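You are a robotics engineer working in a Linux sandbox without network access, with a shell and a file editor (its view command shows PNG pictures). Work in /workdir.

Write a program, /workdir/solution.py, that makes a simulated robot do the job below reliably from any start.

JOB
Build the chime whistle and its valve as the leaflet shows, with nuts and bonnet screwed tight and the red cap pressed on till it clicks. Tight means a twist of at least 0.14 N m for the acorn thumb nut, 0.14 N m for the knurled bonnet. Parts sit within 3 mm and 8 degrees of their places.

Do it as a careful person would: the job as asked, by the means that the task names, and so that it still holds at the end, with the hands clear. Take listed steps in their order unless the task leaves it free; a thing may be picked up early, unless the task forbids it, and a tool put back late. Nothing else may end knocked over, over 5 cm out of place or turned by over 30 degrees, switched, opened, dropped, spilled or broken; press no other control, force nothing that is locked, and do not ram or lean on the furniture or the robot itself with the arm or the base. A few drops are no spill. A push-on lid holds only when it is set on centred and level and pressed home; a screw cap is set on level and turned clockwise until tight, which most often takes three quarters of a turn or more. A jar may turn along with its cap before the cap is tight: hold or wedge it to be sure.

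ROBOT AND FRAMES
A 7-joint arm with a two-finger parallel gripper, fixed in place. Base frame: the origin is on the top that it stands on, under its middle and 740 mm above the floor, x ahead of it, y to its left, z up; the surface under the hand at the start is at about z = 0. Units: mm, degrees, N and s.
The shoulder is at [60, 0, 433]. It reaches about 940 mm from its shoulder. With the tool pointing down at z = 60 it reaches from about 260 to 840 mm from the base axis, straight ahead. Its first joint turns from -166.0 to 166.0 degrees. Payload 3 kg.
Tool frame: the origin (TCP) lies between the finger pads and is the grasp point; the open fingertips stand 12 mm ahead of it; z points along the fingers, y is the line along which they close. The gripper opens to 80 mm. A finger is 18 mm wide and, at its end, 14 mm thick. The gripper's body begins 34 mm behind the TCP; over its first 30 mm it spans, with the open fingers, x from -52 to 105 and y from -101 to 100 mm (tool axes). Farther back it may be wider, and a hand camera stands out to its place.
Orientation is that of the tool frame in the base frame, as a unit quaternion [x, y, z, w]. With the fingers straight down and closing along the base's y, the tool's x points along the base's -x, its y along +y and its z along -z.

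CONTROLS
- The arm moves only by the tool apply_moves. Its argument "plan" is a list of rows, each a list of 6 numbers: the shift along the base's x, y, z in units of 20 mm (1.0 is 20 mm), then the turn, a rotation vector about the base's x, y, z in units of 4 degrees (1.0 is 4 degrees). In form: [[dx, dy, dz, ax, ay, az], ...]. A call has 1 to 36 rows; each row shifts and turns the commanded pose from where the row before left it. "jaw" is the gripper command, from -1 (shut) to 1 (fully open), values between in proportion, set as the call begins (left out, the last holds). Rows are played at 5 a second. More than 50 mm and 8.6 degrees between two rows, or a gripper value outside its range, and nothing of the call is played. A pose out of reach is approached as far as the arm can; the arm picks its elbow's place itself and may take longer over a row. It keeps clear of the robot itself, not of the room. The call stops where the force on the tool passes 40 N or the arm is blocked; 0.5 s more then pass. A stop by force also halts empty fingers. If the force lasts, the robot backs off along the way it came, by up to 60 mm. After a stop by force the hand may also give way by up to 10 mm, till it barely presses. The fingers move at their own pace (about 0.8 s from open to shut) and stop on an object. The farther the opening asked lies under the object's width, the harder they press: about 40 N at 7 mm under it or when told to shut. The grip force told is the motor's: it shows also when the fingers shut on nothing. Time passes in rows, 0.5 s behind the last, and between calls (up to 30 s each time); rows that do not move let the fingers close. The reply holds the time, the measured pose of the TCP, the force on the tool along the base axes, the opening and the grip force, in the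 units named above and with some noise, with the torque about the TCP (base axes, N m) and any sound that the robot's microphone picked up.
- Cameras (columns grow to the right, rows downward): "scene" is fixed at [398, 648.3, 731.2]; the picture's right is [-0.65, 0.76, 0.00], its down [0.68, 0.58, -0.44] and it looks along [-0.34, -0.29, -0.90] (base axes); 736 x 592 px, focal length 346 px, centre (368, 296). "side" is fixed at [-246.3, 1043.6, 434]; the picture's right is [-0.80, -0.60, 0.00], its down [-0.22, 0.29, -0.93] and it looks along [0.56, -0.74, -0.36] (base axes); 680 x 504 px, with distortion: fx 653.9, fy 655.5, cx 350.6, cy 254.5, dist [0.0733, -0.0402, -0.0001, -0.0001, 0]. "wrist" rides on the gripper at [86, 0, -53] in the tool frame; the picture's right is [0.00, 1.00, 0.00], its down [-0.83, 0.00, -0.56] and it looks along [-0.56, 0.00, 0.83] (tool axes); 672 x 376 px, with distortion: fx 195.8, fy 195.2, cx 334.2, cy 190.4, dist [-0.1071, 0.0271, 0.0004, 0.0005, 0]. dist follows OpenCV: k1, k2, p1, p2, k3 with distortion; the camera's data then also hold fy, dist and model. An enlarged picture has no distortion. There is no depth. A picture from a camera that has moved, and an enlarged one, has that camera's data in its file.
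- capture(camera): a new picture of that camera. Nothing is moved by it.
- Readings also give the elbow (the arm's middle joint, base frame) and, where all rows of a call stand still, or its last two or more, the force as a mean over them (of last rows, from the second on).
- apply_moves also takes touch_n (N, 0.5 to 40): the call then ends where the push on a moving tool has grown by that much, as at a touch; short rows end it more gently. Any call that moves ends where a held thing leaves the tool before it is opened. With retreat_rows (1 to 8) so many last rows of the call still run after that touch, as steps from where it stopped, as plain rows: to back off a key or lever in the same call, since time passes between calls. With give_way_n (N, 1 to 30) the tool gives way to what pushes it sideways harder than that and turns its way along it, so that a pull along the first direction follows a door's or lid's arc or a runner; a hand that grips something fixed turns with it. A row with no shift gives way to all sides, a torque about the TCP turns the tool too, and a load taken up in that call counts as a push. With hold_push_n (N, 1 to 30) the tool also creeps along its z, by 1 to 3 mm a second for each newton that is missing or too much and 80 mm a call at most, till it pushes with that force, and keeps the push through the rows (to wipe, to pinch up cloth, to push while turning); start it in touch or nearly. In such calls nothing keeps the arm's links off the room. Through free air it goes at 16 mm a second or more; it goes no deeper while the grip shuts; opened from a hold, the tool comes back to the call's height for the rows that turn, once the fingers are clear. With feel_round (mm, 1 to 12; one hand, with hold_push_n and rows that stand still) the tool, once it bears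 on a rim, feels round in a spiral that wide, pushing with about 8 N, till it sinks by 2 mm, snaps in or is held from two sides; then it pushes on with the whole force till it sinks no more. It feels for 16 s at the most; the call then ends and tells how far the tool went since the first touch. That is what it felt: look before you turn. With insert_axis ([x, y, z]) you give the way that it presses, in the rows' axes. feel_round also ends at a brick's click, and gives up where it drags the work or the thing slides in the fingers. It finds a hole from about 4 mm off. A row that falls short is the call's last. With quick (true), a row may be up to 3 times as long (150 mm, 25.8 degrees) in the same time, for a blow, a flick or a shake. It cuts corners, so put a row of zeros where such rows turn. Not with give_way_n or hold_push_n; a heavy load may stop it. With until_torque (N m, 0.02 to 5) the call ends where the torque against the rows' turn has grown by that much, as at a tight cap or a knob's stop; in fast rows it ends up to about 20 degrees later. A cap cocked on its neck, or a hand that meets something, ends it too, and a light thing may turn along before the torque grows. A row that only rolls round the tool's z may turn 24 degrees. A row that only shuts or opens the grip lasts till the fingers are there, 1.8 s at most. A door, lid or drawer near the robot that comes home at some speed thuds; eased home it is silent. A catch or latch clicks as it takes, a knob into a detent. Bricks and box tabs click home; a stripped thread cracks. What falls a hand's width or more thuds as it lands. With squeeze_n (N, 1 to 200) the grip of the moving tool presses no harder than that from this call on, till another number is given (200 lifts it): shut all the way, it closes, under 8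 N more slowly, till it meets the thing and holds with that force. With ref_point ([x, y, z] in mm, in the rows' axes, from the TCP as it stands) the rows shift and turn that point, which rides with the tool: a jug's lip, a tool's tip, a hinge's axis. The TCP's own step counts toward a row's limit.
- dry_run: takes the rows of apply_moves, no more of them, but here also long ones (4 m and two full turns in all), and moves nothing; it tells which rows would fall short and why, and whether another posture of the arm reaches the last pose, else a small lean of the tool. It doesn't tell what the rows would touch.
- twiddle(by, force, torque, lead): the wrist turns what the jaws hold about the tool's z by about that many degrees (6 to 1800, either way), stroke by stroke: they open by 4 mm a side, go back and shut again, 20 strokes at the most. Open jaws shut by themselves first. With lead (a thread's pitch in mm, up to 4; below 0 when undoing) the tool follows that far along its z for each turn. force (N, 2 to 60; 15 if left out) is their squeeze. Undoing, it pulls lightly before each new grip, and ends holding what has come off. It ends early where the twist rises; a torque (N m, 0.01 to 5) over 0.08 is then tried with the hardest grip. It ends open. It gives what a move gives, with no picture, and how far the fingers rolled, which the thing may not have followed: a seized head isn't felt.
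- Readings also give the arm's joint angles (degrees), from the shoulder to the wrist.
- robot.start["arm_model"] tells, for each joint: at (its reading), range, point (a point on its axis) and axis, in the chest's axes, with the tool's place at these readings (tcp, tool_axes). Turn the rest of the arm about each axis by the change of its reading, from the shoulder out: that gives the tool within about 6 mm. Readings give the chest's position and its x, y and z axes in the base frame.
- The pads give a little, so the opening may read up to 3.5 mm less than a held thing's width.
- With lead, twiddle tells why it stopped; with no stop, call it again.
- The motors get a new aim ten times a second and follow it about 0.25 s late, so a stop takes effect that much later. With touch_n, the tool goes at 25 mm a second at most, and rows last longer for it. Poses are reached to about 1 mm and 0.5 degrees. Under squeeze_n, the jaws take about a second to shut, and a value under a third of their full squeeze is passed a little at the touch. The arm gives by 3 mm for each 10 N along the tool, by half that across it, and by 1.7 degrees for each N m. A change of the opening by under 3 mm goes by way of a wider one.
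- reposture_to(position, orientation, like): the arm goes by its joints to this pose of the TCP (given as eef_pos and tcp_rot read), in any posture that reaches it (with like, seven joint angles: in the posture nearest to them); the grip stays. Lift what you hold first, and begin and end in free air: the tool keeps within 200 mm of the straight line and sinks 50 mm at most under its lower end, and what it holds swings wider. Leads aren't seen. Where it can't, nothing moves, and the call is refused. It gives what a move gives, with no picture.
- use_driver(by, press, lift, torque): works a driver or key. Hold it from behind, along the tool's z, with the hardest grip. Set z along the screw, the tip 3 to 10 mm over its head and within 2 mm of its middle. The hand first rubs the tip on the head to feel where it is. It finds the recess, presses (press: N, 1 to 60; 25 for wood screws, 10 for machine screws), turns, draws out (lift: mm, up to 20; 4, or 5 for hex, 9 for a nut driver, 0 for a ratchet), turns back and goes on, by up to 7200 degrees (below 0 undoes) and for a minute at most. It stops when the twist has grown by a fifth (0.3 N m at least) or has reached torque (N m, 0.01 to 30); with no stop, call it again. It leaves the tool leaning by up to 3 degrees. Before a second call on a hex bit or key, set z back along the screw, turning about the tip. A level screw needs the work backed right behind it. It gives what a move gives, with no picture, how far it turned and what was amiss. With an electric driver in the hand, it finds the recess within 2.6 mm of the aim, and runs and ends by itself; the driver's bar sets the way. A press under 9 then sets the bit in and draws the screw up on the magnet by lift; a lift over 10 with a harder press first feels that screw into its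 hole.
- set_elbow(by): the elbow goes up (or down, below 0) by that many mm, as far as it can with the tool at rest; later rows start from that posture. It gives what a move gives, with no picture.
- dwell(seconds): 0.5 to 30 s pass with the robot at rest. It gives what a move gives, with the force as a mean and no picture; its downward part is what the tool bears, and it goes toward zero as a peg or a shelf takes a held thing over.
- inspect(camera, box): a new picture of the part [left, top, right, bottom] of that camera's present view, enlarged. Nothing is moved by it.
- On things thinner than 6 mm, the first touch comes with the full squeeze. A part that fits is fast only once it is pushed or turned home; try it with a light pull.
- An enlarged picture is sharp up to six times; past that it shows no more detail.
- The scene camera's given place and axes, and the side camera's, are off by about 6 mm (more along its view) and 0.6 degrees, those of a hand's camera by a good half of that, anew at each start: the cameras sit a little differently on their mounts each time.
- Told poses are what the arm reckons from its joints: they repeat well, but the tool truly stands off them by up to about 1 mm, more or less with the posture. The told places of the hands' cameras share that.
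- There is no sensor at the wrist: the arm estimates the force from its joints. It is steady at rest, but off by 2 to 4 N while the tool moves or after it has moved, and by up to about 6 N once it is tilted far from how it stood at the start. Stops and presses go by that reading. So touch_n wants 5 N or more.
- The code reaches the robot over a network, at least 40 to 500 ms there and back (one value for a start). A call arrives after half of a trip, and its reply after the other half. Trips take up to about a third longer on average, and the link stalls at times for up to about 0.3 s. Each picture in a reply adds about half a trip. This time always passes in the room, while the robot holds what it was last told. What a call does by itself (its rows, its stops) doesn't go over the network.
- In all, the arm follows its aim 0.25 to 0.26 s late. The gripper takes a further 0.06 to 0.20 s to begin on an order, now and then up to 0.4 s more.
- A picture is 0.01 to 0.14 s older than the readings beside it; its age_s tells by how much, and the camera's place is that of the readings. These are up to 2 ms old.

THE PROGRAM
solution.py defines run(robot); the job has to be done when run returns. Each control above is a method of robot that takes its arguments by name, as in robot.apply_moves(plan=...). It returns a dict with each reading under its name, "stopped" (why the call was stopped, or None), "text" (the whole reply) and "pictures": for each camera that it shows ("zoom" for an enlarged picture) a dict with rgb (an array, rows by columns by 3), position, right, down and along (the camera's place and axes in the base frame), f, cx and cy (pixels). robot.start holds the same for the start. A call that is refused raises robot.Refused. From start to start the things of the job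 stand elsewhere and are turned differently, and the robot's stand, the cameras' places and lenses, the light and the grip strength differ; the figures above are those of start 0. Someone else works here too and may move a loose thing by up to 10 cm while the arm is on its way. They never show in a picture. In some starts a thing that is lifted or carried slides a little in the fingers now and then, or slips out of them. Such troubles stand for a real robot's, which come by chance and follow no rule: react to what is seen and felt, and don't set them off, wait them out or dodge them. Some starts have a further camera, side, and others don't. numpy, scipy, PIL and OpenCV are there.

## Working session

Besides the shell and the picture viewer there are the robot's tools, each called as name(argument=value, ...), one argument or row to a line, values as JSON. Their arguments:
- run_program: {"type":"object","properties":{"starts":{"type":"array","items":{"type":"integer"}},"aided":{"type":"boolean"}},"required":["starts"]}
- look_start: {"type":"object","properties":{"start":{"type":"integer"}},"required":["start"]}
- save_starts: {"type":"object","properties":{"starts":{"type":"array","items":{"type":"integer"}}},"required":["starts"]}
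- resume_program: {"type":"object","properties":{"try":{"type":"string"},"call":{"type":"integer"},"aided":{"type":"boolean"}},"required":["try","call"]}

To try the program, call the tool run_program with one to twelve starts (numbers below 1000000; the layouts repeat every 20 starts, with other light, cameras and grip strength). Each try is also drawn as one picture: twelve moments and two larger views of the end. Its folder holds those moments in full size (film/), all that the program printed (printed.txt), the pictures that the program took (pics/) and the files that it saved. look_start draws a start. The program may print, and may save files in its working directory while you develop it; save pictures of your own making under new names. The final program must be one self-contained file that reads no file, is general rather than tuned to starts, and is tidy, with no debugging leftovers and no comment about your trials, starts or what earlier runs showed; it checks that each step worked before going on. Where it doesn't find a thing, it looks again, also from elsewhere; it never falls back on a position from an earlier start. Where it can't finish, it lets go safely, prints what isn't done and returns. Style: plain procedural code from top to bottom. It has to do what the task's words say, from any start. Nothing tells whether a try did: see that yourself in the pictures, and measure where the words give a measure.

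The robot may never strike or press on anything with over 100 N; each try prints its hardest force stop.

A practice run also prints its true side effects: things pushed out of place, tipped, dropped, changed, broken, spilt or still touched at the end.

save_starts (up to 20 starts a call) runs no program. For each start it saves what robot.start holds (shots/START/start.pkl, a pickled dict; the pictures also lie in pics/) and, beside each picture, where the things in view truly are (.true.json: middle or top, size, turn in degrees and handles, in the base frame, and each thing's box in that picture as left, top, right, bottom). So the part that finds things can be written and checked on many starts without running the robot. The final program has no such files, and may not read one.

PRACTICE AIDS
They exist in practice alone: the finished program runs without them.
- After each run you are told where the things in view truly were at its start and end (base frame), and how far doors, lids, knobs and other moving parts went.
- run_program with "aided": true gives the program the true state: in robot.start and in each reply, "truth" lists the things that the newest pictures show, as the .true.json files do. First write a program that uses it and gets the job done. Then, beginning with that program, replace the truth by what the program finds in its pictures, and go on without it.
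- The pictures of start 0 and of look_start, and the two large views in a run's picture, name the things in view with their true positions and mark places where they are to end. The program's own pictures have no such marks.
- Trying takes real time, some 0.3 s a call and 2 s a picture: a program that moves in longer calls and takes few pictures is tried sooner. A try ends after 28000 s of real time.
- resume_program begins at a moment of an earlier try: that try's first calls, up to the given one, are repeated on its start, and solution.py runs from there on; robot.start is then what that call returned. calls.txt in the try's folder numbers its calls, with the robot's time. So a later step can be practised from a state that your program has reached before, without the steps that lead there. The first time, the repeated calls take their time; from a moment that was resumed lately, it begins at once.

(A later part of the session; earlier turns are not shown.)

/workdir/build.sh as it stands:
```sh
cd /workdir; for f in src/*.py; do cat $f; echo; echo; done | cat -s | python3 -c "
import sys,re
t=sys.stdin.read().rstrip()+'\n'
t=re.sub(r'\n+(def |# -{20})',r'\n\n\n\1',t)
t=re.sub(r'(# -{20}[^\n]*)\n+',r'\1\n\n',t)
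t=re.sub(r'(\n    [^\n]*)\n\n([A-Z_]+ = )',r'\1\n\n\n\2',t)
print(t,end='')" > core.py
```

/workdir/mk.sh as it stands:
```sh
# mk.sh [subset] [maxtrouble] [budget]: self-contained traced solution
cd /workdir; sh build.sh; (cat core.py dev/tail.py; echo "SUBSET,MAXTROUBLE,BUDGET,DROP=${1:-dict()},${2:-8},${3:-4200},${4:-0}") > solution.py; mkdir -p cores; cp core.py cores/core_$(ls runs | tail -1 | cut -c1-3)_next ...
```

```bash
cd /workdir; cat src/65_take.py src/90_run.py; cat dev/tail.py
```

```text
# ---------------------------------------------------------------- taking a part

def rise(cell, height=120):
    """Lifts the hand straight up, slowly at first, until nothing of it hangs below height or the arm gets cramped."""
    p, R = cell['aim']
    slide(cell, p + 20 * UP, R, speed=50, rest=0)
    ups = np.arange(max(height - lowest(cell, p, R), 25), 24, -15)
    slide(cell, p + next((up for up in ups if track(cell['joints'], p + up * UP, R) is not None), 25) * UP, rest=2)


def look_for(cell, name, spot):
    """Searches for a part that is not where it was: first round a spot, then all over the table."""
    away = np.linalg.norm(MAP - spot[:2], axis=2)
    search(cell, [name], np.exp(-(away / 120) ** 2) + 0.15 * np.exp(-away / 250), 4)
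    if missing(cell, [name]) and not any(part['name'] == name and part['merit'] > SURE - 0.15 for part in cell['loose']):
        rise(cell, 250)
        search(cell, [name], specks(cell, look_around(cell, (-70, 0, 70), 350)) + 0.1 * np.exp(-away / 250), 9)


def sharpen(flat, part):
    """Fits a resting part once more, by its edges alone and from starts all round it."""
    ground = surface(part)[:, 2].min()
    starts = [(size * np.append(way, 0), 0) for size, ways in ((0, CIRCLE[:1]), (2.5, CIRCLE[::3])) for way in ways]
    starts += [start for way in (-5, 5) for start in ((np.zeros(3), way), (way * part['axis'] * [1, 1, 0], 0)) if part['axis'][2] < 0.99]
    fits = [fit_resting(flat, part['name'], middle(part) * [1, 1, 0] + shift, turn(2, angle) @ part['axis'], ground, FINE_SPANS) for shift, angle in starts]
    return max(fits, key=lambda fit: fit[1] - 0.01 * np.linalg.norm(middle(fit[0]) - middle(part)))[0]


def reconcile(part, keep):
    """Fits a part in whatever pose to its pictures from several sides, since it may lean on something."""
    def rated(axis, prior, spans):
        start = dict(part, axis=axis, foot=middle(part) - axis * SHAPES[part['name']]['height'] / 2)
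        fit, support = fit_part(part['views'], start, prior, spans, keep=keep)
        return dict(fit, merit=support * (1 + 0.2 * np.mean([end_fits(view, fit) for view in part['views']])))
    axes = [part['axis']] + [axis for tilt in (25, 65, 115, 155) for axis in pointing(np.arange(0, 360, 60), tilt)]
    free = max((rated(axis, [4, 4, 4, 20, 20, 20], WIDE_SPANS) for axis in axes), key=lambda fit: fit['merit'])
    if free['merit'] > max(SURE, rated(part['axis'], [2, 2, 0.5, 1, 1, 5], WIDE_SPANS[2:])['merit'] + 0.08) and surface(free)[:, 2].min() > -2:
        part.update(free, leaning=True)


def confirm(cell, part):
    """Looks closely at a loose part. Gives it as it is seen now, or None if it is not there."""
    cell['loose'] = [other for other in cell['loose'] if other is not part]
    flat = explain(cell, look_at(cell, surface(part), 20))
    cell['looks'].append((middle(part), flat['view']['p']))
    if part.get('leaning'):
        expected, support = fit_part([flat['view']], part, [1, 1, 0.5, 2, 2, 2], FINE_SPANS)
        expected.update(likeness=support + 0.2 * (support > SURE), seen=0)
    else:
        fits = [settle(cell, flat, part['name'], part['axis'], middle(part) * [1, 1, 0], spans) for spans in ((3, 2) + FINE_SPANS[:5], FINE_SPANS[1:5])]
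        expected = max(fits, key=lambda fit: fit['likeness'])
    if expected['likeness'] > SURE + 0.15:
        found = [dict(expected, merit=expected['likeness'])]
    else:
        found = [new for new in parts_in(cell, flat) if new['seen'] > 0.6]
        expected['merit'] = expected['likeness'] + (0.1 if 'views' in part else -0.05)
        found += [expected] * int(expected['merit'] > SURE - 0.15 and expected['seen'] > 0.15)
    for new in found:
        merge(cell, new)
    same = [new for new in cell['loose'] if any(new is other for other in found) and new['name'] == part['name'] and new['merit'] > SURE - 0.15]
    seen = min(same, key=lambda new: np.linalg.norm(middle(new) - middle(part)), default=None)
    if seen is None or seen.get('leaning'):
        return seen
    flat['view']['screens'] = platforms(cell)
    if SHAPES[seen['name']]['colour'] == 'steel' and not seen['on_edge']:
        seen.update(sharpen(flat, seen))
    seen['views'] = part.get('views', [])[-2:] * int(np.linalg.norm(middle(seen) - middle(part)) < 14) + [flat['view']]
    if len(seen['views']) > 1:
        reconcile(seen, past([other for other in flat['parts'] if 12 < np.linalg.norm(middle(other) - middle(seen)) < 100]))
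    return seen


def needs_second_look(cell, part):
    """Whether a part has been seen closely only once, and either fits poorly or may be propped on an edge."""
    gap = min(box_distance(relative(pose, surface(part)), *box).min() for pose, box in platforms(cell))
    against_edge = gap < 2.5 and part['axis'][2] < 0.99 and surface(part)[:, 2].min() < 1
    return len(part['views']) < 2 and (part['merit'] < CLEAR or against_edge or part['on_edge'])


def approach(cell, part, step):
    """Brings the hand over a part and checks that it is as expected. Gives the part and its grasp."""
    for _ in range(5):
        plan = plan_pick(cell, part, step, anyhow=step is None)
        if plan is None:
            return part, None
        cell['tried'].append((plan['p'], plan['R']))
        try:
            travel(cell, plan['p'] + HOVER * plan['way'], plan['R'], plan['posture'], opening=plan['opening'])
        except NoWay:
            continue
        seen = confirm(cell, part)
        unclear = seen is not None and needs_second_look(cell, seen) and stand_over(cell, middle(seen), 180)
        if unclear:
            seen = confirm(cell, seen)
        if seen is None:
            cell['lost'] = part['name'], middle(part)
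            raise Trouble(f"the {part['name']} is not where it was")
        R = spin(np.degrees(np.cross(part['axis'], seen['axis'])) * (plan['key'] != 'push')) @ plan['R']
        p = seen['foot'] - R @ plan['hold'].get('open', plan['hold'])['foot']
        alike = angle_between(part['axis'], seen['axis']) < 9 and np.linalg.norm(p - plan['p']) < 9
        if alike and not unclear and hand_clearance(room_of(cell, seen, False), p, R, plan['opening']) > 0:
            return seen, dict(plan, p=p, R=R)
        part = seen
        cell['tried'].pop()
    raise Trouble(f"the {part['name']} could not be approached")


def fit_held(view, hold, spans):
    """Fits the held part to a picture, in the tool frame."""
    p, R, _ = view['tool']
    part, support = fit_part([view], dict(hold, foot=p + R @ hold['foot'], axis=R @ hold['axis']), [2, 0.4, 2, 0.2, 2, 0.2], spans, R)
    return dict(hold, foot=(part['foot'] - p) @ R, axis=part['axis'] @ R, support=support)


def find_held(cell, view, expected, pitches):
    """Finds the held part in a picture, though it may have slid in the fingers or pitched about them."""
    (p, R, _), unmoved = view['tool'], fit_held(view, expected, FINE_SPANS)
    fits = [(unmoved['support'], unmoved)]
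    across = unit(np.cross([0, 1, 0], middle(expected) - cell['mount'][0]))
    for pitch in pitches:
        axis = turn(1, pitch) @ expected['axis']
        foot = expected['pivot'] + turn(1, pitch) @ (expected['foot'] - expected['pivot'])
        shift = np.dot(best_shift(view, *outline(SHAPES[expected['name']], p + R @ foot, R @ axis, view['p']), 8) @ R, across)
        for way in (axis, np.cross([0, 1, 0], axis)):
            slid = way * shift / np.copysign(max(abs(np.dot(way, across)), 0.4), np.dot(way, across))
            other = fit_held(view, dict(expected, foot=foot + slid, axis=axis), (2.5, 2) + FINE_SPANS)
            fits.append((other['support'] - 0.05 - abs(pitch) / 250, other))
    return max(fits, key=lambda fit: fit[0])[1]


def take(cell, part, plan):
    """Grips a part, notes how it looks in the fingers, and lifts it."""
    go(cell, plan['p'] + 16 * plan['way'], plan['R'], rest=0)
    slide(cell, plan['p'], speed=25, rest=2, touch_n=10)
    short = np.linalg.norm(cell['p'] - plan['p'])
    if short < 2.5:
        set_jaws(cell, 0)
    cell['loose'] = [other for other in cell['loose'] if other is not part]
    if short >= 2.5 or not -3.5 < cell['opening'] - plan['hold']['width'] < 1.5:
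        set_jaws(cell, plan['opening'])
        slide(cell, cell['p'] + 50 * plan['way'])
        cell['lost'] = part['name'], middle(part)
        raise Trouble(f"the {part['name']} was not gripped")
    foot, axis = plan['p'] + plan['R'] @ plan['hold']['foot'], plan['R'] @ plan['hold']['axis']
    hold = dict(plan['hold'], foot=(foot - cell['p']) @ cell['R'], axis=axis @ cell['R'], gap=cell['opening'])
    view = dict(look_at(cell, surface(dict(part, foot=foot, axis=axis)), 9), screens=platforms(cell))
    hold['look'] = find_held(cell, view, hold, (0,))
    # The camera tells a sideways offset well, and a small one across its line of sight only for a leaning part.
    offset = middle(hold['look']) - middle(hold)
    across = unit(np.cross([0, 1, 0], middle(hold) - cell['mount'][0]))
    level = unit(np.cross([0, 1, 0], UP @ cell['R']))
    if hold['look']['support'] > 0.4:
        hold['foot'] = hold['foot'] + offset * [0, 1, 0]
        if abs(np.dot(across, offset)) > 1.5 and abs(np.dot(across, level)) > 0.45:
            hold['foot'] += level * np.dot(across, offset) / np.dot(across, level)
        elif abs(np.dot(across, hold['axis'])) < 0.5:
            hold['foot'] += across * np.clip(np.dot(across, offset), -1.5, 1.5)
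    cell['held'] = hold
    go(cell, plan['p'] + HOVER * plan['way'], rest=0)


def check_hold(cell):
    """Looks whether the held part has slid in the fingers, and allows for it. Tells by how many mm."""
    hold = cell['held']
    before, view = hold['look'], look_at(cell, carried(cell, cell['p'], cell['R']), 9)
    now = find_held(cell, view, before, ())
    if now['support'] < 0.8 * before['support']:
        now = find_held(cell, view, before, (0, -12, 12, -28, 28))
    if now['support'] < 0.55 * before['support']:
        hold['unsure'] = True
        raise Trouble(f"the {hold['name']} has shifted in the fingers")
    slid = np.abs(surface(now) - surface(before)).max()
    if slid > 0.8:
        hold.update(foot=hold['foot'] + now['foot'] - before['foot'], axis=unit(hold['axis'] + now['axis'] - before['axis']), look=now)
    return slid


def let_go(cell, spare=8):
    hold, cell['held'] = cell['held'], None
    set_jaws(cell, max(hold['width'], cell['opening']) + spare)


def set_down(cell, tilt):
    """Puts the held part down on free ground and finds out how it has come to rest."""
    name, plan = cell['held']['name'], next(filter(None, (plan_setting_down(cell, tilt, steepest) for steepest in (90, 66, 45, 20, 0))), None)
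    if plan is None:
        raise NoWay(f'no room to put the {name} down')
    cell['tried'].append((plan['p'], plan['R']))
    travel(cell, plan['p'] + HOVER * UP, plan['R'], plan['posture'], rest=0)
    go(cell, plan['p'] + 15 * UP, plan['R'], rest=0)
    slide(cell, plan['p'], speed=25, touch_n=8)
    let_go(cell, 10)
    rise(cell)
    cell['lost'] = name, plan['spot']


def shove(cell, part, plan):
    """Pushes a part along the ground with one fingertip."""
    push = plan['hold']['push']
    go(cell, plan['p'] + 16 * plan['way'], plan['R'], rest=0)
    if not slide(cell, plan['p'], speed=25, rest=2, touch_n=8)['stopped']:
        slide(cell, plan['p'] + push, speed=25, touch_n=8)
    cell['loose'] = [other for other in cell['loose'] if other is not part]
    cell['lost'] = part['name'], middle(part) + cell['p'] - plan['p']
    slide(cell, cell['p'] - 3 * unit(push), speed=25, rest=0)
    slide(cell, cell['p'] + HOVER * plan['way'], speed=60, touch_n=10)


def lay_aside(cell, part):
    """Moves a part to free ground; one that stands on its head is laid on its side. Tells whether it could."""
    part, plan = approach(cell, part, None)
    if plan is not None and plan['key'] == 'push':
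        shove(cell, part, plan)
    elif plan is not None:
        take(cell, part, plan)
        tilt = angle_between(part['axis'], UP)
        set_down(cell, 90 if tilt > 160 else tilt)
    return plan is not None


def hemmed_in(cell, part):
    """Whether a part close to the manifold would be out of the hand's reach by the time that its turn comes."""
    due = max(k for k, step in enumerate(STEPS) if step['name'] == part['name'])
    if len(cell['built']) >= min(due, 9) or part['merit'] <= SURE or box_distance(relative(cell['manifold'], middle(part)), *BAR) > 220:
        return False
    if 'hemmed in' not in part:
        upright = part['axis'][2] > 0.99
        built = [dict(name=step['name'], axis=UP, foot=step['over'] * [1, 1, 0] + [0, side * upright, step['home']]) for step in STEPS[:due] for side in (-4, 4)]
        loose = [other for other in cell['loose'] if any(step['name'] == other['name'] for step in STEPS[due:])]
        part['hemmed in'] = plan_pick(dict(cell, built=built, loose=loose), part, None if upright else STEPS[due]) is None
    return part['hemmed in']


def fetch(cell, step):
    """Takes a step's part so that it can be put on, or else moves a part that is badly placed."""
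    name = step['name']
    for part in cell['loose']:
        if hemmed_in(cell, part) and lay_aside(cell, part):
            return
    candidates = [part for part in cell['loose'] if part['name'] == name]
    if not candidates:
        cell['lost'] = name, placed(cell['manifold'], np.zeros(3))
        raise Trouble(f'the {name} is not in sight')
    candidates.sort(key=lambda part: min(part['merit'], SURE + 0.1) + 0.1 * part['axis'][2] - np.linalg.norm(part['foot'] - cell['p']) / 1e4)
    for part in [other for other in candidates[::-1] if other['merit'] > SURE] or candidates[-1:]:
        part, plan = approach(cell, part, step)
        if plan is not None:
            return take(cell, part, plan)
    nearby = sorted(cell['loose'], key=lambda other: np.linalg.norm(middle(other) - middle(part)))[:4]
    nearby = [other for other in nearby if np.linalg.norm(middle(other) - middle(part)) < 130]
    nearby.sort(key=lambda other: other is part or not plan_pick(dict(cell, loose=[rest for rest in cell['loose'] if rest is not other]), part, step))
    if not any(lay_aside(cell, other) for other in nearby):
        part['merit'], cell['lost'] = SURE - 0.18, (name, middle(part))
        raise Trouble(f'the {name} cannot be taken')
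# ---------------------------------------------------------------- the job

def recover(cell, step):
    """Gets the hand clear after a setback, and finds a part that has gone astray."""
    if cell['held'] is None and 1.5 < cell['opening'] < 45 and cell['gripping']:
        set_jaws(cell, cell['opening'] + 7, squeeze_n=200)
    if lowest(cell, cell['p'], cell['R']) < 160:
        rise(cell, 170)
    hold = cell['held']
    if hold is not None and (hold.get('unsure') or hold['name'] != step['name']):
        hold['unsure'] = True
        set_down(cell, 0 if abs(lean_of(hold)) < 35 else SHAPES[hold['name']]['rests'][0])
    if cell['lost'] is not None:
        (name, spot), cell['lost'] = cell['lost'], None
        set_jaws(cell, 80)
        at_seat = name == step['name'] and np.linalg.norm((spot - placed(cell['manifold'], step['over']))[:2]) < 25
        if at_seat and stand_over(cell, placed(cell['manifold'], step['over']), 260):
            track_manifold(cell)
            if any(seated(cell, step, step[height]) for height in ('home', 'tight') if height in step):
                return enter_built(cell, step, step['home'])
        look_for(cell, name, spot)


def carry_out(cell, step):
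    """Does one step of the leaflet, trying again after a setback."""
    cell['tried'], cell['clicked'] = [], False
    for attempt in range(20):
        try:
            if attempt:
                recover(cell, step)
            if not any(part['step'] == step['title'] for part in cell['built']):
                if cell['held'] is None:
                    fetch(cell, step)
                if cell['held'] is None:
                    continue
                put_on(cell, step)
            if 'tight' in step:
                tighten(cell, step)
            if step['name'] == 'cap' and not cell['clicked']:
                press_home(cell, step)
            return
        except SETBACKS as trouble:
            print(f"{step['title']}: {trouble}")
    raise Trouble(f"the {step['title']} could not be fitted")


def stand_clear(cell):
    """Puts down whatever is still held and leaves the hand open, well above the work."""
    for _ in range(3):
        try:
            if cell['held'] is None and cell['gripping']:
                set_jaws(cell, cell['opening'] + 7, squeeze_n=200)
            rise(cell, 200)
            if cell['held'] is not None:
                cell['held']['unsure'] = True
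                set_down(cell, 0 if abs(lean_of(cell['held'])) < 35 else SHAPES[cell['held']['name']]['rests'][0])
            return set_jaws(cell, 80)
        except SETBACKS as trouble:
            print(f'While standing clear: {trouble}')


def new_cell(robot):
    """All that the program knows about the robot and its surroundings."""
    cell = dict(robot=robot, error=np.zeros(6), manifold=None, wall=None, leaflet=None, boards=[],
                loose=[], built=[], held=None, lost=None, looks=[], tried=[], clicked=False)
    note(cell, robot.start)
    view = cell['lens'] = as_view(robot.start['pictures']['wrist'])
    cell['mount'] = (view['told_p'] - cell['p']) @ cell['R'], view['told_R'] @ cell['R']
    return cell


def survey(cell):
    """Finds the big things and the parts, trying again after a setback."""
    for _ in range(3):
        try:
            return search(cell, list(SHAPES), specks(cell, survey_furniture(cell)), 10)
        except SETBACKS as trouble:
            print(f'While surveying: {trouble}')
            rise(cell, 300)
    raise Trouble('the table could not be surveyed')


def run(robot):
    cell, steps = new_cell(robot), list(STEPS)
    try:
        survey(cell)
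        while steps:
            carry_out(cell, steps[0])
            print(f"{steps.pop(0)['title']}: done")
    except SETBACKS as trouble:
        print(f"Stopping: {trouble}. Not done: {', '.join(step['title'] for step in steps)}.")
    stand_clear(cell)


# ---- practice tracing
import os, pickle, time, sys, traceback
def pack(r):
    r=dict(r)
    if 'pictures' in r: r['pictures']={k:dict(v,rgb=cv2.imencode('.png',np.asarray(v['rgb']))[1]) for k,v in r['pictures'].items() if k in('wrist','zoom')}
    return r
class Rec:
    def __init__(s,robot,n=0):
        s.robot=robot;s.start=robot.start;s.Refused=robot.Refused;s.n=n;s.t=0;s.f=open('rec.pkl','wb');pickle.dump(('start',{},pack(robot.start)),s.f)
    def __getattr__(s,control):
        def call(**a):
            try: r=s.fault(control,a) or getattr(s.robot,control)(**a)
            except s.Refused as e: pickle.dump((control,a,str(e)),s.f);s.log('REFUSED',control,e);raise
            s.n+=1;s.t=r.get('time',s.t);pickle.dump((control,a,pack(r) if control in('capture','inspect') else {k:v for k,v in r.items() if k!='pictures'}),s.f);s.f.flush()
            b={k:(round(v,2) if k=='jaw' else v if k!='plan' else f'{len(v)}x{(np.sum(v,0)*[20,20,20,4,4,4]).round(1)}') for k,v in a.items() if k not in('orientation','position','like','camera')}
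            s.log(s.n,control[:7],*[f'{k}={v}' for k,v in b.items()],'->',*[f'{k[:3]}={r[k]}' for k in('time','eef_pos','force','wrist_torque','opening','joint angles') if k in r])
            rest=r.get('text','').split('chest axes')[-1].split('\n')[1:] if 'eef_pos' in r else []
            if rest: s.log('    TEXT',' | '.join(rest)[:300])
            return r
        return call
    cell=mode=None
    def fault(s,control,a):
        c=s.cell
        if not s.mode or c['held'] is None or control not in('apply_moves','reposture_to') or 'touch_n' in a: return None
        if s.mode=='lift' and control=='apply_moves': s.robot.apply_moves(plan=(np.array(a['plan'])*s.rng.uniform(.4,1)).tolist())
        elif s.mode=='swing' and control=='reposture_to':
            d=(np.array(a['position'])-c['p'])*[1,1,0];d=d*min(s.rng.uniform(.1,.6),120/(np.linalg.norm(d)+1))+[0,0,s.rng.uniform(0,60)]
            s.robot.apply_moves(plan=[(np.append(d/20,s.rng.normal(size=3)*1.2)/4).tolist()]*4)
        else: return None
        s.log('## DROP',s.mode);s.mode=None
        s.robot.apply_moves(plan=[[0]*6],jaw=min(1,(c['opening']+8)/40-1))
        return s.robot.apply_moves(plan=[[0]*6],jaw=-1)
    def log(s,*a):
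        with open('trace.txt','a') as f: _print(*a,file=f)
    def say(s,*a): print(f'[{s.n} {s.t:.0f}s]',*a);s.log('##',*a)
_run,_carry,_print,_tighten=run,carry_out,print,tighten
def run(robot):
    global carry_out,print,tighten
    if DROP: tighten=lambda cell,step:None if step['name']=='nut' else _tighten(cell,step)
    np.set_printoptions(precision=2,suppress=True,linewidth=200)
    robot=Rec(robot);robot.say=lambda *a:(_print(f'[{robot.n} {robot.t:.0f}s]',*a),robot.log('##',*a));t0=time.time();n=[0];robot.rng=np.random.default_rng(int(np.abs(robot.start['pictures']['wrist']['rgb']).sum()))
    ks=SUBSET.get(int(os.getcwd().split('start')[-1]) if 'start' in os.getcwd() else -1)
    def print(*a):
        if ': done' in a[0]: robot.log('##',*a);n[0]=0;return
        robot.say(*a);n[0]+=1
        if sys.exc_info()[0] and not isinstance(sys.exc_info()[1],Trouble): robot.say(traceback.format_exc())
        if n[0]==MAXTROUBLE: raise Trouble('dev: too many tries')
    def carry_out(cell,step):
        k=[s['title'] for s in STEPS].index(step['title'])
        if ks is not None and k not in ks: return
        if time.time()-t0>BUDGET: raise Trouble('dev: out of time')
        pickle.dump({k:v for k,v in cell.items() if k!='robot'},open(f'state_{k}_{robot.n}.pkl','wb'))
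        robot.cell=cell;robot.mode=robot.rng.choice(['lift','swing']) if robot.rng.random()<DROP else None
        _carry(cell,step)
    _run(robot)
    robot.say('end, real',round(time.time()-t0),'cpu',round(time.process_time()))
```

```bash
cd /workdir; cat src/47_parts.py; cat dev/reg.py
```

```text
# ---------------------------------------------------------------- finding the parts

def platforms(cell):
    """The flat things that a part can rest on, apart from the table: the pose and the box of each."""
    return [(board, BOARD) for board in cell['boards']] + [(cell['manifold'], PLATE)]


def ground_under(cell, points):
    return np.max([box[1, 2] * np.all(np.abs(relative(pose, points)[..., :2]) < box[1, :2], -1) for pose, box in platforms(cell)], 0)


def resting(name, spot, axis, ground):
    """A part with its middle over a spot and its lowest point on the ground."""
    shape = SHAPES[name]
    lowest_point = (shape['profile'][:, 1] * axis[2] - shape['profile'][:, 0] * np.hypot(*axis[:2])).min()
    return dict(name=name, axis=axis, foot=np.append(spot[:2] - axis[:2] * shape['height'] / 2, ground - lowest_point))


def propped(cell, part):
    """The axis and the lowest height that a lying part takes if it sinks as far as the edges under it allow."""
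    tilts = SHAPES[part['name']]['rests'][0] + np.arange(-26, 27, 2)
    poses = [resting(part['name'], middle(part), axis, 0) for axis in pointing(heading(part['axis']), tilts)]
    lifts = [np.max(ground_under(cell, points) - points[:, 2]) for points in map(surface, poses)]
    k = np.argmin([middle(pose)[2] + lift for pose, lift in zip(poses, lifts)])
    return poses[k]['axis'], lifts[k]


def can_rest(cell, part, ground):
    """Whether a part's middle is over a platform, if it is on one, or else the part is clear of them all."""
    points = surface(part) if ground == 0 else middle(part)[None] * [1, 1, 0] + 5 * UP
    inside = -min(box_distance(relative(pose, points), box[0] - 99 * UP, box[1] + 99 * UP * (ground > 0)).min() for pose, box in platforms(cell))
    return inside < 2 if ground == 0 else inside > -1


def stances(shape):
    """The directions that the axis of a part at rest can have."""
    axes = [UP] + [axis for tilt in shape['rests'] for axis in pointing(np.arange(0, 360, 15), tilt)]
    return axes + [-UP] * (shape['kind'] in ('chamber', 'bell', 'bonnet', 'cap'))


def bodies(part):
    """The convex pieces of a part, as points."""
    frame = frame_about(part['axis'])
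    return [part['foot'] + ring @ frame.T for ring in SHAPES[part['name']]['rings']]


def tinted(cell, view):
    return (colours(cell, view)['brass'] + colours(cell, view)['red'] > 0.5).astype(np.float32)


def free_ground(cell, view):
    """A mask of the pixels that show neither the hand nor any of the big things. Brass or red that shows
    against a plain side of one of these is taken to stand before it."""
    plain = [box_edges(STAND[0] - 8, STAND[1] + 8, 40)[0], placed(cell['manifold'], corners(PLATE[0] - 2, PLATE[1] + 2))]
    pieces = [corners(BAR[0] - 3, BAR[1] + (34, 3, 2))] + [foot + ring * [1.3, 1.3, 1.02] for shape, foot in FITTINGS for ring in shape['rings']]
    pieces += [body + 2 * unit(body - middle(part)) for part in cell['built'] for body in bodies(part)]
    coloured = [placed(cell['manifold'], piece) for piece in pieces]
    if cell['leaflet'] is not None:
        sheet = placed(cell['leaflet'], box_edges(LEAFLET[0] - 5, LEAFLET[1] + 5, 40)[0] @ turn(1, LEAFLET_LEAN).T)
        plain += [sheet] + [placed(cell['leaflet'], piece) for piece in (corners(*EASEL[0]) * [1, 1.01, 0], corners(*EASEL[1]))]
        coloured += [sheet] * int((relative(cell['leaflet'], view['p']) @ turn(1, LEAFLET_LEAN))[0] < 10)
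    mask = np.ones_like(uncovered(view))
    for body in plain:
        paint(view, mask, body, 0)
    mask = np.maximum(mask, tinted(cell, view)) * uncovered(view)
    for body in coloured:
        paint(view, mask, body, 0)
    return mask


def flatten(cell, view):
    """What a picture shows, laid out on the table top at one millimetre a pixel."""
    height, width = view['rgb'].shape[:2]
    rim = at_height(view, np.array([(0, 0), (width, 0), (0, height), (width, height)]), 0)[:, :2]
    centre = at_height(view, np.array([width, height]) / 2, 0)[:2]
    origin, end = np.maximum(rim.min(0), centre - 380) - 70, np.minimum(rim.max(0), centre + 380) + 70
    x, y = np.meshgrid(*[np.arange(a, b) for a, b in zip(origin, end)])
    pixels = project(view, np.dstack([x, y, 0 * x]))
    table, around = (on_map(layer, np.dstack([x, y])) > 0.5 for layer in (cell['table'], cv2.dilate(cell['table'], disc(41))))
    known = (sample(free_ground(cell, view), pixels) > 0.99) & (table | around & (sample(tinted(cell, view), pixels) > 0.99))
    flat = dict(view=view, origin=origin, known=known.astype(np.float32), parts=[])
    nearness = max(1, 0.77 * view['p'][2] / max(view['p'][2] - 82, 0.3 * view['p'][2]))
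    foreign = cv2.blur(sample(colours(cell, view)['table'] + colours(cell, view)['wood'], pixels), (3, 3)) < 0.75
    for colour, (least, most) in COLOURS.items():
        mask = sample(colours(cell, view)[colour], pixels)
        stretch = (foreign if colour == 'steel' else mask > 0.2) | (colour != 'brass') & ~in_picture(view, pixels, 1)
        expanse = cv2.morphologyEx(stretch.astype(np.uint8), cv2.MORPH_OPEN, disc(int(most * nearness) | 1))
        mask *= 1 - cv2.dilate(expanse * in_picture(view, pixels, 1), disc(9))
        flat[colour] = cv2.morphologyEx(mask * known, cv2.MORPH_CLOSE, disc(least + 2))
    flat['steel'] *= 1 - cv2.dilate(np.maximum(flat['brass'], flat['red']), disc(5))
    return flat


def silhouette(flat, part):
    """The patch of table that a part hides, as a small mask and the place of its corner."""
    eye = flat['view']['p']
    shadows = [eye[:2] + (body - eye)[:, :2] * eye[2] / (eye[2] - body[:, 2:]) - flat['origin'] for body in bodies(part)]
    corner = np.floor(np.vstack(shadows).min(0)).astype(int) - 5
    mask = np.zeros((np.vstack(shadows).max(0).astype(int) - corner + 7)[::-1].clip(1, 400), np.float32)
    for shadow in shadows:
        cv2.fillConvexPoly(mask, cv2.convexHull(np.rint((shadow - corner) * 8).astype(np.int32)), 1, cv2.LINE_8, 3)
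    return mask, corner


def window(image, corner, size):
    """A piece of an image, with zeros where it reaches beyond the image."""
    return cv2.warpAffine(image, np.array([[1, 0, -corner[0]], [0, 1, -corner[1]]], float), (int(size[1]), int(size[0])))


def coverage(flat, part):
    """How much of a part's outline is in sight, is filled by its colour, and is overrun by it."""
    mask, corner = silhouette(flat, part)
    colour, known = (window(flat[key], corner, mask.shape) for key in (SHAPES[part['name']]['colour'], 'known'))
    rim = (cv2.dilate(mask, np.ones((7, 7))) - cv2.dilate(mask, np.ones((3, 3)))) * known
    seen, filled = (mask * known).sum(), (mask * known * colour).sum() + 10 * SHAPES[part['name']]['filled']
    return seen / max(mask.sum(), 1), filled / (seen + 10), (rim * colour).sum() / (rim.sum() + 1)


def match_outline(cell, flat, colour, name, axis, spot, reach):
    """Shifts a part by up to reach mm to where its outline covers most of a colour."""
    part = resting(name, spot, axis, ground_under(cell, spot))
    mask, corner = silhouette(flat, part)
    gains = cv2.matchTemplate(window(colour, corner - reach, np.add(mask.shape, 2 * reach)), mask, cv2.TM_CCORR)
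    shift = np.array(np.unravel_index(gains.argmax(), gains.shape)[::-1]) - reach
    return gains.max(), spot + np.append(shift, 0) * (1 - middle(part)[2] / flat['view']['p'][2])


def past(parts):
    """A test of which points can be seen past some parts."""
    return lambda view, points: ~np.any([behind_part(SHAPES[part['name']], part['foot'], part['axis'], points, view['p']) for part in parts], 0)


def fit_resting(flat, name, spot, axis, ground, spans, on_edge=False):
    """Fits the place of a part at rest, and the direction of one that lies on its side or on an edge."""
    keep = past([other for other in flat['parts'] if 12 < np.linalg.norm((middle(other) - spot)[:2]) < 100])
    tilt, prior = angle_between(axis, UP), [3, 3, 10, 4]
    if abs(axis[2]) > 0.99:
        tilt, prior = 180 * (tilt > 90), [3, 3, 0.01, 0.01]
    elif not on_edge:
        tilt, prior[3] = min(SHAPES[name]['rests'], key=lambda rest: abs(rest - tilt)), SHAPES[name]['sway']

    def pose_of(values):
        part = resting(name, spot + np.append(values[:2], 0), pointing(heading(axis) + values[2], tilt + values[3]), ground)
        return part['foot'], part['axis']
    values, support, _ = fit_edges([flat['view']], part_model(SHAPES[name], pose_of), np.zeros(4), prior, spans, keep)
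    foot, axis = pose_of(values)
    return dict(name=name, foot=foot, axis=axis, on_edge=on_edge), support


def ribs(view, part):
    """How much of a part's near side is crossed by edges, as the turns of a spring make them."""
    line = part['foot'] + np.linspace(0.15, 0.85, 80)[:, None] * SHAPES[part['name']]['height'] * part['axis']
    pixels = project(view, line + 3 * frame_about(part['axis'], view['p'] - part['foot'])[:, 0])
    slope = sum(way * sample(gradient, pixels) for way, gradient in zip(unit(pixels[-1] - pixels[0]), gradients(view)))
    strength = (slope ** 2).sum(1)
    return np.mean(strength / (strength + (2 * EDGE_CONTRAST) ** 2))


def end_fits(view, part):
    """1 if a hollow part turns its mouth to the camera and its inside shows there, deep brown and darker
    than the rim; -1 if that shows where its closed end should be, else 0."""
    shape = SHAPES[part['name']]
    side = np.dot(unit(view['p'] - middle(part)), part['axis'])
    if shape['kind'] not in ('bell', 'bonnet') or abs(side) < 0.3:
        return 0

    def tone(shares):
        face = np.array([(share * shape['radius'] * x, share * shape['radius'] * y, shape['height'] * (side > 0)) for share in shares for x, y in CIRCLE])
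        return np.log(np.median(sample(view['rgb'], project(view, part['foot'] + face @ frame_about(part['axis']).T)), 0) + 2)
    inner, rim = tone((0.4, 0.55, 0.7)), tone((0.93, 0.95))
    return -np.sign(side) * ramp(np.dot(inner, (2, -1, -1)) + np.mean(rim - inner), 2.6, 3.2)


def settle(cell, flat, name, axis, spot, spans=(2, 1.3, 0.8, 0.5, 0.4)):
    """Fits a resting part to a picture's edges; its merit tells how well it explains the picture."""
    best, first = dict(merit=-1), resting(name, spot, axis, ground_under(cell, spot))
    ray = middle(first) - flat['view']['p']
    poses = [(axis, ground, False) for ground in {ground_under(cell, spot + 9 * np.append(way, 0)) for way in CIRCLE[::3]}]
    if abs(axis[2]) < 0.99 and SHAPES[name]['height'] > 28 and np.ptp(ground_under(cell, surface(first))) > 0:
        poses.append((*propped(cell, first), True))
    for way, ground, on_edge in poses:
        sunk = middle(resting(name, spot, way, ground))[2] - middle(first)[2]
        part, support = fit_resting(flat, name, spot + ray * sunk / ray[2], way, ground, spans, on_edge)
        seen, filled, overrun = coverage(flat, part)
        merit = min(support / SHAPES[name]['crisp'], max(support, 0.7)) * min(1, filled / SHAPES[name]['filled']) * (1 - overrun)
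        merit *= (0.93 if on_edge else 1 if can_rest(cell, part, ground) else 0.75) * (1 if axis[2] > 0.99 else 0.92)
        merit *= (0.4 + 0.6 * on_map(cell['table'], middle(part))) * (1 + SHAPES[name]['ribbed'] * ramp(ribs(flat['view'], part), 0.35, 0.7))
        merit *= 1 + 0.2 * end_fits(flat['view'], part)
        if merit * min(1, seen + 0.15) > best['merit']:
            best = dict(part, merit=merit * min(1, seen + 0.15), likeness=merit, seen=seen)
    return best


def identify(cell, flat, colour, blob):
    """The part that best explains a patch of one colour."""
    rows, columns = np.nonzero(blob)
    gains, eye = {}, flat['view']['p']
    centre = np.append(flat['origin'] + [columns.mean(), rows.mean()], 0)
    reach, guesses = int(min(max(np.ptp(rows), np.ptp(columns)) / 2, 45)) + 6, []
    for name, shape in SHAPES.items():
        if shape['colour'] == colour and any(step['name'] == name for step in STEPS[len(cell['built']):]):
            gains[name] = (flat[colour] - 0.45 * shape['filled']) * flat['known']
            for axis in stances(shape):
                spot = centre + (eye - centre) * middle(resting(name, centre, axis, ground_under(cell, centre)))[2] / eye[2]
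                score, spot = match_outline(cell, flat, gains[name], name, axis, spot * [1, 1, 0], reach)
                guesses.append((score * (1.1 if axis[2] > 0.99 else 1), spot, name, axis))
    guesses.sort(key=lambda guess: -guess[0])
    tried, fits = [], []
    for score, spot, name, axis in guesses:
        sure = any(fit['merit'] > SURE + 0.1 for fit in fits)
        enough = len(tried) >= (8 if sure else 14) or score < (0.7 if sure else 0.3) * guesses[0][0]
        if enough and (colour != 'steel' or any(name == other and abs(axis[2] - way[2]) < 0.5 for other, way in tried)):
            continue
        if all(name != other or np.dot(axis, way) < 0.8 or abs(axis[2] - way[2]) > 0.3 for other, way in tried):
            tried.append((name, axis))
            fits.append(settle(cell, flat, name, axis, match_outline(cell, flat, gains[name], name, axis, spot, 6)[1]))
    fits.sort(key=lambda fit: -fit['merit'])
    if colour == 'steel':
        for fit in {(fit['name'], fit['axis'][2] > 0.99): fit for fit in fits[::-1]}.values():
            shift = best_shift(flat['view'], *outline(SHAPES[fit['name']], fit['foot'], fit['axis'], eye), 10)
            spot = middle(fit) + shift - (middle(fit) - eye) * shift[2] / (middle(fit) - eye)[2]
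            fits.append(settle(cell, flat, fit['name'], fit['axis'], spot * [1, 1, 0]))
    if fits and DOUBTFUL - 0.1 < fits[0]['merit'] < SURE + 0.1:
        fits += [settle(cell, flat, fit['name'], turn(2, angle) @ fit['axis'], middle(fit) * [1, 1, 0], WIDE_SPANS)
                 for fit in fits[:3] for angle in (0, -9, 9)[:1 if abs(fit['axis'][2]) > 0.99 else 3]]
    return max(fits, key=lambda fit: fit['merit'], default=dict(merit=0))


def blobs(flat, colour):
    """The patches of one colour that nothing accounts for yet, the largest first."""
    mask = cv2.morphologyEx((flat[colour] * flat['known'] > 0.4).astype(np.uint8), cv2.MORPH_OPEN, disc(COLOURS[colour][0]))
    _, labels, stats, _ = cv2.connectedComponentsWithStats(mask)
    return [labels == k for k in 1 + np.argsort(-stats[1:, 4]) if stats[k, 4] > (30 if colour == 'steel' else 100)]


def account_for(flat, part):
    mask, corner = silhouette(flat, part)
    flat['known'] = flat['known'] * (1 - window(cv2.dilate(mask, np.ones((7, 7))), -corner, flat['known'].shape))
    flat['parts'] = flat['parts'] + [part]


def parts_in(cell, flat):
    """The parts in a picture that nothing accounts for yet."""
    found, before = [], dict(flat)
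    for colour in COLOURS:
        for blob in blobs(flat, colour)[:8]:
            for _ in range(4):
                rest = [piece for piece in blobs(flat, colour) if (piece & blob).any()]
                part = identify(cell, flat, colour, rest[0]) if rest else dict(merit=0)
                if part['merit'] < DOUBTFUL:
                    break
                found.append(part)
                account_for(flat, part)
    for k, part in enumerate(found):
        alone, later = dict(before), [other for other in found[k + 1:] if np.linalg.norm(middle(other) - middle(part)) < 90]
        if later and part['merit'] < SURE + 0.15:
            for other in found[:k] + later:
                account_for(alone, other)
            found[k] = max(part, settle(cell, alone, part['name'], part['axis'], middle(part) * [1, 1, 0]), key=lambda fit: fit['merit'])
    return found
"""reg.py old|new runs...: detection from scratch on the survey's close looks"""
from at import *
NM={'steam chamber':'chamber','whistle spindle':'spindle','whistle bell':'bell','valve ':'','acorn thumb ':'','knurled ':'','red ':'','push ':''}
def nm(s):
    for a,b in NM.items(): s=s.replace(a,b)
    return 'cap' if 'cap' in s else s
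tot=np.zeros(5);t0=time.time()
for run in sys.argv[2:]:
    m=own_code('026_start203') if sys.argv[1]=='old' else core
    R=records(run);f=sorted(glob.glob(f'runs/{run}*/state_*'),key=lambda f:int(f[:-4].split('_')[-1]))[0];N=int(f[:-4].split('_')[-1]);c0=pickle.load(open(f,'rb'))
    c0['table']=c0['table']*(relative(c0['leaflet'],np.dstack([MAP,0*MAP[...,0]]))[...,0]<211) if m is core else c0['table']
    for n,(k,a,r) in enumerate(R[:N]):
        if k=='inspect' and n>16 and a['box']!=list(TILE) and 'truth' in r:
            c=dict(c0,loose=[]);v=view_at(run,n,c,R);T=r['truth'];T=T['things'] if isinstance(T,dict) else T
            for p in m.parts_in(c,m.explain(c,v)):
                if p['seen']<.6: continue
                ok=any(nm(t['name'])==p['name'] and np.linalg.norm(t['centre']-middle(p))<5 for t in T) or p['name']=='cap' and p['merit']>.6
                tot[(0 if p['merit']>SURE else 1) if ok else (2 if p['merit']>SURE else 3 if p['merit']>SURE-.2 else 4)]+=1
                if not ok and p['merit']>SURE-.1: print('  false',run,n,p['name'],middle(p).round(),p['axis'].round(1),round(p['merit'],2))
    print(run,tot,round(time.time()-t0),flush=True)
```

```bash
cd /workdir; sh mk.sh "dict()" 14 5000 0; tail -1 solution.py
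```

```text
SUBSET,MAXTROUBLE,BUDGET,DROP=dict(),14,5000,0
```

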